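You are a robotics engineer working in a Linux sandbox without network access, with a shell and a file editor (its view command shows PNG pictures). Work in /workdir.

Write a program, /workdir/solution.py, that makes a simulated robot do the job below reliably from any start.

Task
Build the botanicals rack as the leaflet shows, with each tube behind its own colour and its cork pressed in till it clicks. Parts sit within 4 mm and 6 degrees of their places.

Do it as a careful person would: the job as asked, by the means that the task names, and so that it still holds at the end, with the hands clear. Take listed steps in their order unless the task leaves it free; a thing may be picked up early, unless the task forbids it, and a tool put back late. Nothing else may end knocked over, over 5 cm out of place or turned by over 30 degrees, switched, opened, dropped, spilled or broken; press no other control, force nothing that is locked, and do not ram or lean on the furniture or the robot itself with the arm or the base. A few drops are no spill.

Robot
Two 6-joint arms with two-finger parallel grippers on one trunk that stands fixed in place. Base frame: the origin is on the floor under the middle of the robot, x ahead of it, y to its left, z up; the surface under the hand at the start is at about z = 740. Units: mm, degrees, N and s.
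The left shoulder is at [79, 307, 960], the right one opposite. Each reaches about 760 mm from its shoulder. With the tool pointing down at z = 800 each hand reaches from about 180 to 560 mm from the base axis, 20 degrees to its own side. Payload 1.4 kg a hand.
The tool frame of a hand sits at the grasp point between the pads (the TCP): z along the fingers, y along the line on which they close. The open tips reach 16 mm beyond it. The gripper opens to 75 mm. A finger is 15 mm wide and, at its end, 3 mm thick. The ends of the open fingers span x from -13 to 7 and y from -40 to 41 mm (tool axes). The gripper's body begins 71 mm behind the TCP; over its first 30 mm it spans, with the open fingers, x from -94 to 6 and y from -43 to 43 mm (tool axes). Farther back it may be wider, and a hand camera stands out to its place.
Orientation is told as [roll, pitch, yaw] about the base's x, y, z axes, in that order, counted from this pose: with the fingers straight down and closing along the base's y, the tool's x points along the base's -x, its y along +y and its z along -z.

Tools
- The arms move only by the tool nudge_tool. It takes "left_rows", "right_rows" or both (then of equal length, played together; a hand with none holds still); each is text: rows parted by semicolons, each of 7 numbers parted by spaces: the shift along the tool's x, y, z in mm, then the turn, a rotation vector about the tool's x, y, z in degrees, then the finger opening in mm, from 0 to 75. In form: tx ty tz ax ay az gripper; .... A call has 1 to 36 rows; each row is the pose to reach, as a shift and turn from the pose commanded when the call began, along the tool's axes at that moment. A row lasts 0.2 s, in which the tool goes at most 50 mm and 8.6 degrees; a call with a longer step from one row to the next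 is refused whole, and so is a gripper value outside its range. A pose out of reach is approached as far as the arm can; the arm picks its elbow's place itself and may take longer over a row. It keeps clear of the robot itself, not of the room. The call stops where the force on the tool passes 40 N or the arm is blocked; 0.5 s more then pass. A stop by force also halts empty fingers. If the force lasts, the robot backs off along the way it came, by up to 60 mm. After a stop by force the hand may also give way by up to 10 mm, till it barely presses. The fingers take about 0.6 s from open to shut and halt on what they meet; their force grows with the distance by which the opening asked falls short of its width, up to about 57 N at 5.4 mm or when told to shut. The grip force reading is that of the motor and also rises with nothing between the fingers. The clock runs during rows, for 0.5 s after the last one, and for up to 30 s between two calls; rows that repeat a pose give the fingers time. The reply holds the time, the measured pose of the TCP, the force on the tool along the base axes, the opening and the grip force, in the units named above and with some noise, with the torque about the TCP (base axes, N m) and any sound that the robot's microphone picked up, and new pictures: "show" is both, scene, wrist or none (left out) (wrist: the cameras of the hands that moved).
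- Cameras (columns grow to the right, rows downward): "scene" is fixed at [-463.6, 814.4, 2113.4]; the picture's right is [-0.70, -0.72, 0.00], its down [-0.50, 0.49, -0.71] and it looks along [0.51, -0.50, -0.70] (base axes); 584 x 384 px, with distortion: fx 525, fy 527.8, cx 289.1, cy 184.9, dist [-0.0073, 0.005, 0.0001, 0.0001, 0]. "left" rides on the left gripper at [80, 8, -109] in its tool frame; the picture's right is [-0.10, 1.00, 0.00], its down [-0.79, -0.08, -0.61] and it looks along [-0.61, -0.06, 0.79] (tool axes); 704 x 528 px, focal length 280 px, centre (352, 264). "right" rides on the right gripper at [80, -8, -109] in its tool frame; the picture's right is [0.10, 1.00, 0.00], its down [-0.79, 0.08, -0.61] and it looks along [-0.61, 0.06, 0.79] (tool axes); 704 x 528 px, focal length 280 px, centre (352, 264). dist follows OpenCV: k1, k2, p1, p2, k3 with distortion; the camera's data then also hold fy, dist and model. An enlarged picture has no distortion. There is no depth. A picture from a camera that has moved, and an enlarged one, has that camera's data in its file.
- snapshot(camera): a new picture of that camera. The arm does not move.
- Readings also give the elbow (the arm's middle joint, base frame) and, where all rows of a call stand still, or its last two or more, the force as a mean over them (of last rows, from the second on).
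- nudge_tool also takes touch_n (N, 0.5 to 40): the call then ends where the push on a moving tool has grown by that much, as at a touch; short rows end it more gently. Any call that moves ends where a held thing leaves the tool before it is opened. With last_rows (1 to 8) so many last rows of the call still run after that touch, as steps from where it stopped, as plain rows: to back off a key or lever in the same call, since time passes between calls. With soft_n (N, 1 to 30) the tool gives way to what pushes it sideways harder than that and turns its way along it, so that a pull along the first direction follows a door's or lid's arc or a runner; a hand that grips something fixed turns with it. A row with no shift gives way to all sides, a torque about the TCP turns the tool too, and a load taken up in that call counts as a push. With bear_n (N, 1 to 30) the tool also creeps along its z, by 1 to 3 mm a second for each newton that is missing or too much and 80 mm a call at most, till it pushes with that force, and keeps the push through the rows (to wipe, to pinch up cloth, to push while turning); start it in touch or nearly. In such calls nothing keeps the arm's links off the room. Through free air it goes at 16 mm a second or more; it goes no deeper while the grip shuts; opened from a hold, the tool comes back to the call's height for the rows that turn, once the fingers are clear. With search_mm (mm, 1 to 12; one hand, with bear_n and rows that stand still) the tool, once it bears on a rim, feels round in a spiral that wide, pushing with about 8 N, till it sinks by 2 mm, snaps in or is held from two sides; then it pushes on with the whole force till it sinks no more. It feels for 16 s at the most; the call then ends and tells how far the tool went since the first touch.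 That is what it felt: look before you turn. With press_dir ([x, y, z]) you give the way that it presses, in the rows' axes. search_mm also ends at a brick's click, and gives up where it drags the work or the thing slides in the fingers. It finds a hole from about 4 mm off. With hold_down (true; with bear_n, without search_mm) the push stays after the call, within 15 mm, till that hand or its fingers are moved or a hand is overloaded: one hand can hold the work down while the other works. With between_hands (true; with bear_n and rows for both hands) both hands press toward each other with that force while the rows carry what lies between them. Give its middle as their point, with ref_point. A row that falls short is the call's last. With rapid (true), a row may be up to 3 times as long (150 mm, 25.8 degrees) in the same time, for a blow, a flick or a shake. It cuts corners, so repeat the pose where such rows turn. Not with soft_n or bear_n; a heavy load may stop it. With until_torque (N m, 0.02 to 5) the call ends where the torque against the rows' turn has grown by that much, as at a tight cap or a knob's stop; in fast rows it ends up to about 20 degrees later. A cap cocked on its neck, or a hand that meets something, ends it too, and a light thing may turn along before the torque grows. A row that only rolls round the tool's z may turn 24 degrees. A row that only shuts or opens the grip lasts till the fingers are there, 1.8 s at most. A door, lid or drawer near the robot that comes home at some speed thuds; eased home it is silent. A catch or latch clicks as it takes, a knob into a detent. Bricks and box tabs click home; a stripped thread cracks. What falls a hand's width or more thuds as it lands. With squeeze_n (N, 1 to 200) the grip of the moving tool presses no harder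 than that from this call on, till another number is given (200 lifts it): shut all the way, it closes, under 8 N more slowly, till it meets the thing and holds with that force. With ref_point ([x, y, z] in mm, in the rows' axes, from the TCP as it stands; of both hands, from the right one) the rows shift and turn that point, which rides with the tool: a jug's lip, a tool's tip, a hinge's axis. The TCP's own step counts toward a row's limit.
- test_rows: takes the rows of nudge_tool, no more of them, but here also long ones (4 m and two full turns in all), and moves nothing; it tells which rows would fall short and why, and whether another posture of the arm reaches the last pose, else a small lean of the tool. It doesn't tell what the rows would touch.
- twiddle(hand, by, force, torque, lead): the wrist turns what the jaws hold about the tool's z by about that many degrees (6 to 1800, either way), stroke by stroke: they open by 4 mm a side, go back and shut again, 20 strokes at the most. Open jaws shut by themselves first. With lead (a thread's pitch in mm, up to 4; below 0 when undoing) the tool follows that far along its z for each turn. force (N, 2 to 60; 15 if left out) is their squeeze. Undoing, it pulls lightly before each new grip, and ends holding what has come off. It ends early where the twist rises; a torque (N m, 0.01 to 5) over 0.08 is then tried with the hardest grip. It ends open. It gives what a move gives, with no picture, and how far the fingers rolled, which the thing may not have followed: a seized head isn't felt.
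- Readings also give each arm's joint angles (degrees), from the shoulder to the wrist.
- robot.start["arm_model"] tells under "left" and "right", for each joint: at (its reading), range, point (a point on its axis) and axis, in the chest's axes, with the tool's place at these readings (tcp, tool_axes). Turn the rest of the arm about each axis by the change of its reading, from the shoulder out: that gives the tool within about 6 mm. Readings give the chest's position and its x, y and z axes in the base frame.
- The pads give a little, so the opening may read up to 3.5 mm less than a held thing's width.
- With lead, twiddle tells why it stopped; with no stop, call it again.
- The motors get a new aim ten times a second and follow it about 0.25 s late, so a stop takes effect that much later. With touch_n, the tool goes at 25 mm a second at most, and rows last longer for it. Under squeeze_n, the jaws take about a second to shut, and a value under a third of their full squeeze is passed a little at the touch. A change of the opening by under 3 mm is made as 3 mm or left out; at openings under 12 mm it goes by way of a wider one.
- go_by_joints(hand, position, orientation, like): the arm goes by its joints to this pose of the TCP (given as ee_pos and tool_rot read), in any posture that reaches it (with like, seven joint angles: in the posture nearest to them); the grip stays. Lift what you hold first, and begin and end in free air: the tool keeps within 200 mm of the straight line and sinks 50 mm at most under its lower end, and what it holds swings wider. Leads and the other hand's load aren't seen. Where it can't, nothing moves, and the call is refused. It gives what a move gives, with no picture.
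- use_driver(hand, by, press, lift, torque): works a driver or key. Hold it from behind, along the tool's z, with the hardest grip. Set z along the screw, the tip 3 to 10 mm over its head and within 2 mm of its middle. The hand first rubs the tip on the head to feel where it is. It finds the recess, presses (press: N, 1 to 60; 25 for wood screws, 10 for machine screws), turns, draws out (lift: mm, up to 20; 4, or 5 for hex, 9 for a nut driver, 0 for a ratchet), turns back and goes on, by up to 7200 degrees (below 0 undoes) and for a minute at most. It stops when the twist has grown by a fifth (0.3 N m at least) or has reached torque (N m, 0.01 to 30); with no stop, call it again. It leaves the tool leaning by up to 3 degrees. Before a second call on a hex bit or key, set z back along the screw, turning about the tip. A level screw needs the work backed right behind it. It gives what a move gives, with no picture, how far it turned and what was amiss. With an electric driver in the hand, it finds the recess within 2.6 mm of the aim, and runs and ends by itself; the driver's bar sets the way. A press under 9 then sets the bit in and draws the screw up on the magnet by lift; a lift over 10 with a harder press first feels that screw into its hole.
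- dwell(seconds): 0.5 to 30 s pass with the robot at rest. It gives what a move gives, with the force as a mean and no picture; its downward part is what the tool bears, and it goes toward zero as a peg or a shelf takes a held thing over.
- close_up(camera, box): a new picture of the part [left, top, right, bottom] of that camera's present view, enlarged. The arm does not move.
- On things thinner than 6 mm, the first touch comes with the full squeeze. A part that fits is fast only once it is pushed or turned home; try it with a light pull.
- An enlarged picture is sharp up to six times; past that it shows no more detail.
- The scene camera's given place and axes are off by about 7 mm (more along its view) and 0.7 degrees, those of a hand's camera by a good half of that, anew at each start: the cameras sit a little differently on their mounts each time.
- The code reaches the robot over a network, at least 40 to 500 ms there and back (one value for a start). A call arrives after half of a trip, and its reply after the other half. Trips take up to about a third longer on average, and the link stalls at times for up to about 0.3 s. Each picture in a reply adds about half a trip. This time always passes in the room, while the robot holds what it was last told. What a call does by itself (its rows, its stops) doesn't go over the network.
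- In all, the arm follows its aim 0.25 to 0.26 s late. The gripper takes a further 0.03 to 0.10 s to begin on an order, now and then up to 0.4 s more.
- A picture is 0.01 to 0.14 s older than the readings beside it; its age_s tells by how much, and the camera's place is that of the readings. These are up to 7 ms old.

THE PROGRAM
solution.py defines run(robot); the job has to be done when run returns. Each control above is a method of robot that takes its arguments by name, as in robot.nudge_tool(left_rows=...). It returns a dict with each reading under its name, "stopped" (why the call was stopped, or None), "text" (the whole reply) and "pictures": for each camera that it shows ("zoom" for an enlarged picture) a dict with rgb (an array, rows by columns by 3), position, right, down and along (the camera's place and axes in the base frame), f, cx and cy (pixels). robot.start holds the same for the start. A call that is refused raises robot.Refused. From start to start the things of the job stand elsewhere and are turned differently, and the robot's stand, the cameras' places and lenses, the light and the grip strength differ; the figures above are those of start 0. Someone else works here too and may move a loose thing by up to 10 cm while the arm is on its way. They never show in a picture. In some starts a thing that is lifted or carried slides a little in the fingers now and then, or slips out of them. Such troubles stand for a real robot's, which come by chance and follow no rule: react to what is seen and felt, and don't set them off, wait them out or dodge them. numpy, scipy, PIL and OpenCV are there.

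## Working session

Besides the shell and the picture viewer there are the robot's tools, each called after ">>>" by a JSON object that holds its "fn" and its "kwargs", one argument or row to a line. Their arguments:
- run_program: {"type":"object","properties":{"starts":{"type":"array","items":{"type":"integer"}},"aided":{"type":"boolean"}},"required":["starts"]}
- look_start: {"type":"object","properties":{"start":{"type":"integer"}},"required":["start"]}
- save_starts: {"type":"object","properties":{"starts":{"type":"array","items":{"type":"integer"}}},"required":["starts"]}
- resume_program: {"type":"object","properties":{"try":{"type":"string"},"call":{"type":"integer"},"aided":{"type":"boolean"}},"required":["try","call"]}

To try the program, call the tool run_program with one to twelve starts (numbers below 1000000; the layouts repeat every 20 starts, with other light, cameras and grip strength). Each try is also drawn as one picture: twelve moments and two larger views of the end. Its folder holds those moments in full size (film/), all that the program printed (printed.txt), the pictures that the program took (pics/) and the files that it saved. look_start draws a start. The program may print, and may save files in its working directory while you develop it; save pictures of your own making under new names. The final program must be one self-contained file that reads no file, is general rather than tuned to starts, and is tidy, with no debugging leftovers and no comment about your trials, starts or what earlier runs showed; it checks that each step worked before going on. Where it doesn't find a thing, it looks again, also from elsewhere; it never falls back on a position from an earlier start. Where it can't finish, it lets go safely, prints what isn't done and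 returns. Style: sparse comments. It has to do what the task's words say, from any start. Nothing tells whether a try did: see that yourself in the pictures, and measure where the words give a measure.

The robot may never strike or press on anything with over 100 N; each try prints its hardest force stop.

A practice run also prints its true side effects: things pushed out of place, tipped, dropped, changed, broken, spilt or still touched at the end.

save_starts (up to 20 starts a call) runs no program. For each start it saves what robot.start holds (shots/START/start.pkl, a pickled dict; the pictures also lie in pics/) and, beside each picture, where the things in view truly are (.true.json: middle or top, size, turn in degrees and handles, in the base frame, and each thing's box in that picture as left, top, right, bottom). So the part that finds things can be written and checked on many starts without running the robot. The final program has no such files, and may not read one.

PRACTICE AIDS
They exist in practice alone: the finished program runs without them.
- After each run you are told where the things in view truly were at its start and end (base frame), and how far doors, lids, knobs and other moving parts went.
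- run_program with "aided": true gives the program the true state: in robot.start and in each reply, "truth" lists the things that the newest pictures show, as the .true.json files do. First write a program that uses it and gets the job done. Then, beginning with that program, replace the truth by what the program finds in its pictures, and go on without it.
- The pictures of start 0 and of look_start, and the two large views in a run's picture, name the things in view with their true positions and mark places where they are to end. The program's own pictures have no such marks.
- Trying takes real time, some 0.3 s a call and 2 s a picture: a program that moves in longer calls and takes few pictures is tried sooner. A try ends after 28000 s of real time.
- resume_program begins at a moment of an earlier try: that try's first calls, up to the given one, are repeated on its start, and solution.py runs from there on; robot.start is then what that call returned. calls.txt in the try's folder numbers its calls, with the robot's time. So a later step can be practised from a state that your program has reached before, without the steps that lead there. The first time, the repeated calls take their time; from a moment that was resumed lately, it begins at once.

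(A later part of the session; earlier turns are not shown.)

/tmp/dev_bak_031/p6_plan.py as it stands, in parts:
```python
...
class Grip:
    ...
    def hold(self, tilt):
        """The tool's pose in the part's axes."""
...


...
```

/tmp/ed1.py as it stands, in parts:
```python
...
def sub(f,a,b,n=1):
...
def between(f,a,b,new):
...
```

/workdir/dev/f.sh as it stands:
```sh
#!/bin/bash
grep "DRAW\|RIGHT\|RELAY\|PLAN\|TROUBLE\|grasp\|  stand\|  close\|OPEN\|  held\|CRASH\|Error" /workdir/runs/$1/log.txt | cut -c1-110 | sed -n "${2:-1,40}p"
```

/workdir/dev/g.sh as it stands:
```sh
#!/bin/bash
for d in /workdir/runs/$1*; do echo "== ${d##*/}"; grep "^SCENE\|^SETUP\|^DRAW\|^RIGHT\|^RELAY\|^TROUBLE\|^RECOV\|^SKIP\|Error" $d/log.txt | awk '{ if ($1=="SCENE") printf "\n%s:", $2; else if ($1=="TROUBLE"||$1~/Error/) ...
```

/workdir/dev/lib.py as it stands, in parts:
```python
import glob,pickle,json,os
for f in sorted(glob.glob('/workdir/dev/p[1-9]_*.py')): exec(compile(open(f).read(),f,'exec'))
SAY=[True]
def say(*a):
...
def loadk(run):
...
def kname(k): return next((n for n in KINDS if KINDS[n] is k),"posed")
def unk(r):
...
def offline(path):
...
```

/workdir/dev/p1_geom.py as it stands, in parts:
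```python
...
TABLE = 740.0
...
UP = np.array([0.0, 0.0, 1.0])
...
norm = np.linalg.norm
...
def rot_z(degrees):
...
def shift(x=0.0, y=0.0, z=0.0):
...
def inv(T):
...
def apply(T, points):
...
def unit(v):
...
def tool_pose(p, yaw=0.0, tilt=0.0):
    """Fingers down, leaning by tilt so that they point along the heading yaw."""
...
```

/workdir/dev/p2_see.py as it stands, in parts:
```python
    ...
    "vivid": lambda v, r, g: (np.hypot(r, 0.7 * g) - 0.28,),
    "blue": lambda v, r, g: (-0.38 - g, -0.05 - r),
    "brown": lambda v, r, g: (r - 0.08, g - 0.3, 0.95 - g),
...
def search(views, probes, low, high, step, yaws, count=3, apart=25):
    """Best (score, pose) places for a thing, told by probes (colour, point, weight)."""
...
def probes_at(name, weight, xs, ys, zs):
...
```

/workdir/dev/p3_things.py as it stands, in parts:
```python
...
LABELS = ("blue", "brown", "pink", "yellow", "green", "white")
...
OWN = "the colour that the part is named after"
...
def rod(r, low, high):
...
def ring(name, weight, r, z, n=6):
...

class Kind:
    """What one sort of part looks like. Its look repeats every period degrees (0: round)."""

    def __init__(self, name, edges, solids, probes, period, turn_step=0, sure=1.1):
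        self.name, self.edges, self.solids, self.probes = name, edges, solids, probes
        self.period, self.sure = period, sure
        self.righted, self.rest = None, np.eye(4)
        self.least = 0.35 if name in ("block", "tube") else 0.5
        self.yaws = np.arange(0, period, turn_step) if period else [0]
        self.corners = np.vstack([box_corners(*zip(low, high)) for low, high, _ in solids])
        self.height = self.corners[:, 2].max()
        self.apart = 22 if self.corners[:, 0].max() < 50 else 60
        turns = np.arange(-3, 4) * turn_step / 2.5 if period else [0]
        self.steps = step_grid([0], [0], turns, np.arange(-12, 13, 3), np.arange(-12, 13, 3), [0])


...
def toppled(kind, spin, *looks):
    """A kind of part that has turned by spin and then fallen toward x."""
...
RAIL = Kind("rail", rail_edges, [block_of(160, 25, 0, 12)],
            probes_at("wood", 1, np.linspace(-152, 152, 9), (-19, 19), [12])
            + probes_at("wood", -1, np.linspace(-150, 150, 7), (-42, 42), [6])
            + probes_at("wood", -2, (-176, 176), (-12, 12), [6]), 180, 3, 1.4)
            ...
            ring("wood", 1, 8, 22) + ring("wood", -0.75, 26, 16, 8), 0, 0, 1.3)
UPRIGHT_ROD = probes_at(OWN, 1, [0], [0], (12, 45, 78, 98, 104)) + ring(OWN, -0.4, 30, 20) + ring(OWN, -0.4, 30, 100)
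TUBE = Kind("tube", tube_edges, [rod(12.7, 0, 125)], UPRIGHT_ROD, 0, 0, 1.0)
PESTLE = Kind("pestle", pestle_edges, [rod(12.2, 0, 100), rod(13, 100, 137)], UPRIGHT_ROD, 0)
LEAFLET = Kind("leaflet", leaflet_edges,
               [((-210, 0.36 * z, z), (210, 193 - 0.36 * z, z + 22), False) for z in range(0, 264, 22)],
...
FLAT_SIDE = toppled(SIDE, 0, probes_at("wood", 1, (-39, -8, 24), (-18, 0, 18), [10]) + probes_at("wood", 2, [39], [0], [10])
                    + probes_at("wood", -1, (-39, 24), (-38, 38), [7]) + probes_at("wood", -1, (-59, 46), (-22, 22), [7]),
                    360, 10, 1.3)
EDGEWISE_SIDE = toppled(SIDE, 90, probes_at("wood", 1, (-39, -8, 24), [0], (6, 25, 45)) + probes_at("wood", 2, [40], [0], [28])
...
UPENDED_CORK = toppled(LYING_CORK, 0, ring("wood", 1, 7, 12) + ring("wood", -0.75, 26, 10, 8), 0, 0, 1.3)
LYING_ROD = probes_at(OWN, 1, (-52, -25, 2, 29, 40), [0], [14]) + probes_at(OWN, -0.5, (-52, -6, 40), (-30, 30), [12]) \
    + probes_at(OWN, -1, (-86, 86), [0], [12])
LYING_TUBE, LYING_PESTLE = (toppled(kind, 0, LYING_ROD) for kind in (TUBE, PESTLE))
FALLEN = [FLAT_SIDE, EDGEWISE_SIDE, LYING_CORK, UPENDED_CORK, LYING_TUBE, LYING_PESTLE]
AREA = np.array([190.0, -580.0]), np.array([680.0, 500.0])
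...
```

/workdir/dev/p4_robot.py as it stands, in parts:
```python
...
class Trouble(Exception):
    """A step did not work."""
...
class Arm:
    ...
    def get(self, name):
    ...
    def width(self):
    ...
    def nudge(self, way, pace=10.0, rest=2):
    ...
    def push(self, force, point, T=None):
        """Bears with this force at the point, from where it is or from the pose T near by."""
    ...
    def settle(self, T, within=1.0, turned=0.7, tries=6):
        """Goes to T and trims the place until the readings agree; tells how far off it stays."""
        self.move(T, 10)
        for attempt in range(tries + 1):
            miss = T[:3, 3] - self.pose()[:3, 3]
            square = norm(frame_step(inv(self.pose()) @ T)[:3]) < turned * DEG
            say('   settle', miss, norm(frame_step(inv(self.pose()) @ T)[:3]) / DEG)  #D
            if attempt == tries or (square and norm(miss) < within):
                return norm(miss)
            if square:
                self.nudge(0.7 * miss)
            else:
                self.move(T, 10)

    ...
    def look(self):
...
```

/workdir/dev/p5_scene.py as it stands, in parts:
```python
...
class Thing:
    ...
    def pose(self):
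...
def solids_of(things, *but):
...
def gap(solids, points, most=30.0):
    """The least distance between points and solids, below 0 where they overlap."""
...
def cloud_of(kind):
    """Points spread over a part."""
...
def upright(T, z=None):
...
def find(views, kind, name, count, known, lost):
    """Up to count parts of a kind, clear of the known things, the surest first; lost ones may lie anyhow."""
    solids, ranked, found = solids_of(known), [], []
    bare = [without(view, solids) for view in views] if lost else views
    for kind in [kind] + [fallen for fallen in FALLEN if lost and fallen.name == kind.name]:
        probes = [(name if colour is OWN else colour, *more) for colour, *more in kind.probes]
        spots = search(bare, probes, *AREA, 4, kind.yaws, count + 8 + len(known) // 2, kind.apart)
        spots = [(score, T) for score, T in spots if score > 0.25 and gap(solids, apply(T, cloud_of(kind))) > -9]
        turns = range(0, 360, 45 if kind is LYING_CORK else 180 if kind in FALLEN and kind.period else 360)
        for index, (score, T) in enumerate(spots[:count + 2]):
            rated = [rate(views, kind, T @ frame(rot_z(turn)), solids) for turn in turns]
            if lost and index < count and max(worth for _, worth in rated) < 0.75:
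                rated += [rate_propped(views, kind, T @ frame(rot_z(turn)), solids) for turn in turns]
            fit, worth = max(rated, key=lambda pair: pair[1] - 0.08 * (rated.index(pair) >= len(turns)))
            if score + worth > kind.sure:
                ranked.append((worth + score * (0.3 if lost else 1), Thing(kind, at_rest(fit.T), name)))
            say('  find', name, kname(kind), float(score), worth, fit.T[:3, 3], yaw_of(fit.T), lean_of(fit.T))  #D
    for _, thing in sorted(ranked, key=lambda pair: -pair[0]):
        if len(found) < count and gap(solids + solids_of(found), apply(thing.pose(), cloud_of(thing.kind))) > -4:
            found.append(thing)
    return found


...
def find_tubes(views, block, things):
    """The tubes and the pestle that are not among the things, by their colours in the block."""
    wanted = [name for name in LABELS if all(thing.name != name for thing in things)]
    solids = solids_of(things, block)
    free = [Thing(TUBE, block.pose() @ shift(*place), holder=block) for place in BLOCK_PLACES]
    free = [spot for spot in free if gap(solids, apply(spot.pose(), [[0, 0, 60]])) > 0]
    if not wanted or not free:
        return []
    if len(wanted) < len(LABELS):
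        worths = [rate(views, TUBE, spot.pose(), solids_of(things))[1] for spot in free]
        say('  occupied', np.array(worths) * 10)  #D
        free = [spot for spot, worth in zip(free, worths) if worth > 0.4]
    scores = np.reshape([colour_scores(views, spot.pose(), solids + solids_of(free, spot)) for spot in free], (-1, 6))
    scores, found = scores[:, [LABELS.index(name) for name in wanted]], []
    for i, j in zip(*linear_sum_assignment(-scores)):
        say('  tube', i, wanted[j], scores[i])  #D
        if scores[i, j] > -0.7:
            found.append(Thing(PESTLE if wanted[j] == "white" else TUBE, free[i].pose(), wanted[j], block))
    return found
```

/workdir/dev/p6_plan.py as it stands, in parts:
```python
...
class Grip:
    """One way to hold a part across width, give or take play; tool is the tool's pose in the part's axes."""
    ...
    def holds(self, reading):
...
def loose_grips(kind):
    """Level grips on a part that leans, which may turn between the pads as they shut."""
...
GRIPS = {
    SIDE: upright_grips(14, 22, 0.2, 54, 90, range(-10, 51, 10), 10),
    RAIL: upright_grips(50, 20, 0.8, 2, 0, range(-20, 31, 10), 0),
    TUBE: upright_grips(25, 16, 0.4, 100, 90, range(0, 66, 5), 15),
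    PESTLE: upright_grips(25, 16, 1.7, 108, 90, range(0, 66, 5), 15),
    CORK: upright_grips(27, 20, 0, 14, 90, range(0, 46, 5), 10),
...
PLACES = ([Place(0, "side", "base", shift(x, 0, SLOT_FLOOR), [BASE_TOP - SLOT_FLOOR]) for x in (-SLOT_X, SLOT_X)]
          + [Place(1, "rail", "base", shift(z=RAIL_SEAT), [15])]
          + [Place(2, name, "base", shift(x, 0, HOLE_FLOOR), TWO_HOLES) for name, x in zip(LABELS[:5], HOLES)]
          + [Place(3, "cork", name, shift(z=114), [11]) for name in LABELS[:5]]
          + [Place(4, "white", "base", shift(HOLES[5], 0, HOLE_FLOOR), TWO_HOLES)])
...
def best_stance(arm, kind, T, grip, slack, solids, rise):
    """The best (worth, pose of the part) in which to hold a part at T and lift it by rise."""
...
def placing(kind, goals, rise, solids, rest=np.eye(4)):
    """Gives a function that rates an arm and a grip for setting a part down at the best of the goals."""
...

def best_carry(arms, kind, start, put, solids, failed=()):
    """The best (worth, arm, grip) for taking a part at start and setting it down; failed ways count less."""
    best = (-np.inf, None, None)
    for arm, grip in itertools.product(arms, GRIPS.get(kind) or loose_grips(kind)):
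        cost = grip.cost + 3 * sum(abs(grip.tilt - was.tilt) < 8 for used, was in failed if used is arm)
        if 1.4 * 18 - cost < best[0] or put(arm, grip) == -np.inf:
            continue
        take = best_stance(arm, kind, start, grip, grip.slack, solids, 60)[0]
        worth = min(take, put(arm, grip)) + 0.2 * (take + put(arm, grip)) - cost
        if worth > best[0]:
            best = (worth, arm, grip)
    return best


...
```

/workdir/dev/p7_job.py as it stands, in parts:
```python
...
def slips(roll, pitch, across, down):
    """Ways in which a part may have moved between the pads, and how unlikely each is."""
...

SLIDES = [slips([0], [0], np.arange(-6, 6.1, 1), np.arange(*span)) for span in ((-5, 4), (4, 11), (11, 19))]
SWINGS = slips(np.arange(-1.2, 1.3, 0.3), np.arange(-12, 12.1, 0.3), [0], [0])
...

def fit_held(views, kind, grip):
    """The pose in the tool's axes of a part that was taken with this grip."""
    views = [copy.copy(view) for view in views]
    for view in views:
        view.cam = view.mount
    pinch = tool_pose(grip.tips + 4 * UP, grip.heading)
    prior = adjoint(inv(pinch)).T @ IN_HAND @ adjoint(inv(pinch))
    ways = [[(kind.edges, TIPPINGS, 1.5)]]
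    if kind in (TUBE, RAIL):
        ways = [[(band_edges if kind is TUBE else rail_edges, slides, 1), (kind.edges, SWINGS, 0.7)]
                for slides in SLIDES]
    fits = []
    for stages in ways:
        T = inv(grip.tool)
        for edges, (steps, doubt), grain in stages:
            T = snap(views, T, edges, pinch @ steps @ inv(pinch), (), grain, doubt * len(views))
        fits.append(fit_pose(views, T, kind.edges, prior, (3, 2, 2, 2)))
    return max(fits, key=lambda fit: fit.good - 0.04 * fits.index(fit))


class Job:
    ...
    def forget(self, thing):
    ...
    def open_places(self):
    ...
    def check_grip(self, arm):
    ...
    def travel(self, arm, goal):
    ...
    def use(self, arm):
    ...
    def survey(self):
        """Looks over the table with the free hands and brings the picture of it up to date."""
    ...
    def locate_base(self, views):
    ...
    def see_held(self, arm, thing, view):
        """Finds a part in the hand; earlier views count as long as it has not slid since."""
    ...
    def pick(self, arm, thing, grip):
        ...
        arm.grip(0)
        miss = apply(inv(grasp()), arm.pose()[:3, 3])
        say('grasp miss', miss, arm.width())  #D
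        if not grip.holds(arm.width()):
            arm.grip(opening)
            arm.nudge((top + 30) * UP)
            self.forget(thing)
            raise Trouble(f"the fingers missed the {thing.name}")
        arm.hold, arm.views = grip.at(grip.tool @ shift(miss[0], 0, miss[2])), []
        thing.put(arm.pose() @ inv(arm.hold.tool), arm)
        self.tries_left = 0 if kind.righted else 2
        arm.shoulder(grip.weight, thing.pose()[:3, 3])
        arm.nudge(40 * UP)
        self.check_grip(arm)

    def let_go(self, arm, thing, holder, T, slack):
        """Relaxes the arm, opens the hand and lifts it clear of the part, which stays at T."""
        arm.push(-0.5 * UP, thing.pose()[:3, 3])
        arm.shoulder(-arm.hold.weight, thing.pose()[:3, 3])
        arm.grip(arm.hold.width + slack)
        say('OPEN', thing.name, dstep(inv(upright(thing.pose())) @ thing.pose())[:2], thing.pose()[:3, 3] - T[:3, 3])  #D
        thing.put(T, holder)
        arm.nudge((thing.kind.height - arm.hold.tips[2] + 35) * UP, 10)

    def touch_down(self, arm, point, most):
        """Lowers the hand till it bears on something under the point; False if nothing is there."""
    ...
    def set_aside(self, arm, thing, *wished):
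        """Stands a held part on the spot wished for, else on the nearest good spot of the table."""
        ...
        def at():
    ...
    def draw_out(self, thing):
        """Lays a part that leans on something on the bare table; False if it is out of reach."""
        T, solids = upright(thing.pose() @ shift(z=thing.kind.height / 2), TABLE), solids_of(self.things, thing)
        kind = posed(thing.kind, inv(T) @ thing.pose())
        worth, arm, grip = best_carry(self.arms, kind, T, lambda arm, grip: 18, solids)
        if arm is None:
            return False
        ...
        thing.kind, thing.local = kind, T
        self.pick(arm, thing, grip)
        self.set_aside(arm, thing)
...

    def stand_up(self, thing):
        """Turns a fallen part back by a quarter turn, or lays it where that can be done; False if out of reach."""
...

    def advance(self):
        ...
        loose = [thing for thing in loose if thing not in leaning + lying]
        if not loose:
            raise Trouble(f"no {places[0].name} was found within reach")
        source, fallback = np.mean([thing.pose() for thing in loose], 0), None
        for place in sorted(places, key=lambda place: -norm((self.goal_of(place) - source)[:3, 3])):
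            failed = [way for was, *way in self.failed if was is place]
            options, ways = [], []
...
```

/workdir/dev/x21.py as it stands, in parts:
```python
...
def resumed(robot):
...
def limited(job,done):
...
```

```bash
cd /workdir; cat > /tmp/e96.py <<'EOF'
exec(open('/tmp/ed1.py').read())
P2,P3,P4,P5,P6,P7=['/workdir/dev/'+n for n in('p2_see.py','p3_things.py','p4_robot.py','p5_scene.py','p6_plan.py','p7_job.py')]
sub(P2,'''    "blue": lambda''','''    "odd": lambda v, r, g: (np.maximum(np.hypot(r, 0.7 * g) - 0.22, -0.7 - v),),
    "blue": lambda''')
between(P3,'UPRIGHT_ROD =','LEAFLET = Kind','''TUBE = Kind("tube", tube_edges, [rod(12.7, 0, 125)], upright_rod("odd"), 0)
PESTLE = Kind("pestle", pestle_edges, [rod(12.2, 0, 100), rod(13, 100, 137)], upright_rod(OWN), 0)
''')
between(P3,'LYING_ROD =','FALLEN = [','''LYING_TUBE = toppled(TUBE, 0, lying_rod("odd"))
LYING_PESTLE = toppled(PESTLE, 0, lying_rod(OWN))
''')
sub(P3,'''class Kind:''','''def upright_rod(body):
    return (probes_at(body, 1, [0], [0], (12, 45, 78)) + probes_at(OWN, 1.5, [0], [0], (97, 104))
            + ring(body, -0.3, 30, 20) + ring(body, -0.3, 30, 100))


def lying_rod(body):
    return (probes_at(body, 1, (-52, -20, 12), [0], [14]) + probes_at(OWN, 1.5, [38], (-4, 4), [20])
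            + probes_at(body, -0.4, (-52, -6, 40), (-30, 30), [12]) + probes_at(body, -0.6, (-86, 86), [0], [12]))


class Kind:''')
sub(P3,'''(-22, 22), [7]),
                    360, 10, 1.3)''','''(-22, 22), [7]),
                    360, 10, 1.2)''')
sub(P5,'in rated) < 0.75:','in rated) < 0.85:')
sub(P5,'''    if len(wanted) < len(LABELS):
''','''    some = len(wanted) < len(LABELS)
    if some:
''')
sub(P5,'if scores[i, j] > -0.7:','if scores[i, j] > (-0.2 if some else -0.7):')
sub(P4,'(square and norm(miss) < within)','(square and norm(miss) < within + 0.2 * attempt)')
sub(P4,'self.nudge(0.7 * miss)','self.nudge((0.7 if attempt < 2 else 0.45) * miss)')
sub(P6,'''def best_carry(arms, kind, start, put, solids, failed=()):''','''def best_carry(arms, kind, start, put, solids, failed=(), grips=None):''')
sub(P6,'GRIPS.get(kind) or loose_grips(kind)','grips or GRIPS[kind]')
between(P7,'SLIDES = [','def fit_held','''DEPTHS = (-5, 4, 11, 19, 28, 37)
SLIDES = [slips([0], [0], np.arange(-6, 6.1, 1), np.arange(*span)) for span in zip(DEPTHS, DEPTHS[1:])]
SWINGS = slips(np.arange(-1.2, 1.3, 0.3), np.arange(-12, 12.1, 0.3), [0], [0])
TIPPINGS = [slips([0], np.arange(-12, 12.1, 1.5), np.arange(-6, 6.1, 1.5), np.arange(*span, 1.5))
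            for span in ((-4.5, 19), (19, 37))]


''')
between(P7,'    ways = [[(kind.edges, TIPPINGS','    fits = []','''    room = kind.height - grip.tips[2]
    ways = [[(kind.edges, tippings, 1.5)] for tippings in TIPPINGS[:1 + (room > 22)]]
    if kind in (TUBE, RAIL):
        ways = [[(band_edges if kind is TUBE else rail_edges, slides, 1), (kind.edges, SWINGS, 0.7)]
                for slides, depth in zip(SLIDES, DEPTHS) if depth < room]
''')
sub(P7,'''        arm.nudge(40 * UP)
        self.check_grip(arm)
''','''        arm.nudge(40 * UP)
        if grip.holds(arm.width()) and not kind.righted:
            self.see_held(arm, thing, arm.look())
        if not grip.holds(arm.width()) or inv(thing.local)[2, 3] - arm.hold.tool[2, 3] > min(11, top / 2):
            if arm.width() > 3:
                self.touch_down(arm, thing.pose()[:3, 3], 40)
            self.let_go(arm, thing, holder, source, grip.slack)
            self.forget(thing)
            raise Trouble(f"the {thing.name} has slipped")
        arm.views = []
''')
sub(P7,'''        arm.hold, arm.views = grip.at(''','''        holder, source = thing.holder, thing.pose()
        arm.hold, arm.views = grip.at(''')
sub(P7,'best_carry(self.arms, kind, T, lambda arm, grip: 18, solids)','best_carry(self.arms, kind, T, lambda arm, grip: 18, solids, grips=loose_grips(kind))')
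sub(P7,'''    def stand_up(self, thing):''','''    def drag(self, thing):
        """Draws a part that the fingers cannot get round into the open, with the shut fingertips on top of it."""
        kind, solids = thing.kind, solids_of(self.things, thing)
        T = upright(thing.pose() @ shift(z=kind.height / 2), TABLE)
        cloud, top = apply(T, cloud_of(kind)), apply(thing.pose(), kind.height * UP)

        def gain(way):
            gaps = [gap(solids, cloud + t * way, 20) for t in np.linspace(0, 1, 7)]
            inside = cv2.pointPolygonTest(self.ground, tuple((top + way)[:2]), False) > 0
            return gaps[-1] - gaps[0] - norm(way) / 20 if inside and min(gaps) > min(gaps[0], 1) - 1 else 0

        way = max((rot_z(turn)[:, 0] * length for turn in range(0, 360, 15) for length in range(20, 141, 15)), key=gain)
        grips = [Grip(tool_pose(apply(inv(T), top), heading, tilt) @ shift(z=-16), 0, 0, 0, tilt / 10)
                 for heading in range(0, 360, 45) for tilt in (0, 15, 30)]
        _, arm, grip = best_carry(self.arms, kind, T, placing(kind, [shift(*way) @ T], 40, solids), solids, grips=grips)
        if arm is None or gain(way) < 3:
            return False
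        tool = best_stance(arm, kind, T, grip, 0, solids, 60)[1] @ grip.tool
        say('DRAG', thing.name, kname(kind), arm.hand, way, gain(way))  #D
        self.use(arm)
        arm.opening = 0.0
        self.travel(arm, shift(z=35) @ tool)
        arm.settle(shift(z=10) @ tool)
        if self.touch_down(arm, top, 15):
            arm.push(-4 * UP, top)
            arm.nudge(way + 4 * unit(way) + (TABLE + kind.height - top[2]) * UP, 4)
            arm.push(np.zeros(3), top + way)
        arm.nudge(50 * UP)
        self.forget(thing)
        self.survey()
        return True

    def stand_up(self, thing):''')
sub(P7,'''        if not loose:
            raise Trouble(f"no {places[0].name} was found within reach")
''','''        if not loose:
            if any(map(self.drag, leaning + lying)):
                return
            raise Trouble(f"no {places[0].name} was found within reach")
''')
sub('/workdir/dev/g.sh','^DRAW','^DRA[WG]')
sub('/workdir/dev/f.sh','DRAW','DRA[WG]')
EOF
python3 /tmp/e96.py; cat > dev/x23.py <<'EOF'

def print(*a): say('PRINT',*a)
def run(robot):
    job=resumed(robot); ins=job.insert; _ck=ck
    def insert(arm,thing,place):
        if thing.kind.righted or not job.tries_left: return job.set_aside(arm,thing)
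        say('RECOVERED',thing.name); job.set_aside(arm,thing); raise Done
    job.insert=insert
    for name in ('side',)+LABELS:
        globals()['ck']=_ck
        if sum(t.name==name and not t.kind.righted for t in job.things)<sum(p.name==name for p in PLACES):
            say('SCENE',name); say('DROPPED'); job.next_places=lambda: [p for p in job.open_places() if p.name==name]
            n=job.surveys; limited(job,lambda job:job.surveys>n+3)
EOF
dev/build.sh dbg x21 x23; for s in 140 143 145 146; do grep "^CK" runs/036_start$s/log.txt | tail -1; done; python3 - <<'EOF'
exec(open('/workdir/dev/lib.py').read()); SAY[0]=False
for s,nm in ((143,'blue'),(142,'blue'),(146,'brown'),(145,'white')):
    L=open(f'runs/036_start{s}/log.txt').read(); i=L.index('DROPPED '+nm); n=re.search(r'\nCK (\d+)',L[i:]).group(1); k=int(re.search(r'@(\d+) survey',L[i:]).group(1))
    K=loadk(f'036_start{s}'); V=[unk(r) for r in K[k:k+12]]; job=offline(f'runs/036_start{s}/ck{n}.pkl'); job.locate_base(V); SAY[0]=True
    _s=say; say=lambda *a: _s(*a) if a[3]+a[4]>1.0 else 0
    f=find(V,PESTLE if nm=='white' else TUBE,nm,1,job.things,True); say=_s; SAY[0]=False
EOF
```

```text
2278 solution.py
CK 661 False t 1437.70 cpu 482.42
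CK 729 False t 1613.80 cpu 485.54
CK 766 False t 1747.80 cpu 629.47
CK 785 False t 1674.40 cpu 507.69
  find blue f4 0.95 0.79 [ 293.45 -276.37  741.09] -108.09 0.16
  find blue f4 0.85 0.71 [ 390.61 -250.38  742.05] -107.91 0.10
  find brown f4 0.74 0.78 [ 386.18 -226.44  744.52] 8.54 7.25
  find brown f4 0.61 0.46 [ 200.15 -475.15  740.  ] 25.51 0.04
  find white f5 0.63 0.92 [ 466.69 -309.7   740.84] -109.47 0.01
```

```bash
cd /workdir && ls dev && cat dev/build.sh && wc -l dev/p*.py solution.py && cat dev/x21.py dev/x23.py
```

```text
build.sh
dbg.py
e.sh
e1.py
e2.py
e3.py
e4.py
explib.py
f.sh
fing.pkl
fing2.pkl
fingfit.py
g.sh
kdata.pkl
kin.py
l.sh
lib.py
mont.py
off.py
old_p7.py
p1_geom.py
p2_see.py
p3_things.py
p4_robot.py
p5_scene.py
p6_plan.py
p7_job.py
sum.sh
v.py
w.py
x10.py
x11.py
x12.py
x13.py
x14.py
x20.py
x21.py
x22.py
x23.py
x5.py
x6.py
x7.py
x8.py
x9.py
#!/bin/bash
cd /workdir; cat dev/p[1-9]_*.py $(for f in "$@"; do echo dev/$f.py; done) > solution.py; python3 -m py_compile solution.py && wc -l solution.py
   180 dev/p1_geom.py
   383 dev/p2_see.py
   189 dev/p3_things.py
   253 dev/p4_robot.py
   201 dev/p5_scene.py
   206 dev/p6_plan.py
   747 dev/p7_job.py
  2278 solution.py
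  4437 total

import glob as _g
class Done(Exception): pass
def resumed(robot):
    t=robot.start['time']
    for p in sorted(_g.glob('/workdir/runs/0[2-9]*_start*/ck*.pkl'),reverse=True):
        try: r=_pk.load(open(p,'rb'))[1]
        except Exception: continue
        if abs(r['time']-t)<0.6 and abs(np.array(r['left_ee_pos'])-robot.start['left_ee_pos']).max()<2 and abs(np.array(r['right_ee_pos'])-robot.start['right_ee_pos']).max()<2:
            print(p); return restore(robot,p)
    print('no ck',t)
def limited(job,done):
    global ck; _ck=ck
    def ck(job,tag=''):
        _ck(job,tag)
        if done(job): raise Done
    try: job.build()
    except Done: pass
    except Exception:
        import traceback; say(traceback.format_exc()); print('CRASH',traceback.format_exc()[-300:])
def run(robot):
    job=resumed(robot); n=len(job.open_places())
    limited(job,lambda job:len(job.open_places())<=n-STEPS)
STEPS=1

def print(*a): say('PRINT',*a)
def run(robot):
    job=resumed(robot); ins=job.insert; _ck=ck
    def insert(arm,thing,place):
        if thing.kind.righted or not job.tries_left: return job.set_aside(arm,thing)
        say('RECOVERED',thing.name); job.set_aside(arm,thing); raise Done
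    job.insert=insert
    for name in ('side',)+LABELS:
        globals()['ck']=_ck
        if sum(t.name==name and not t.kind.righted for t in job.things)<sum(p.name==name for p in PLACES):
            say('SCENE',name); say('DROPPED'); job.next_places=lambda: [p for p in job.open_places() if p.name==name]
            n=job.surveys; limited(job,lambda job:job.surveys>n+3)
```

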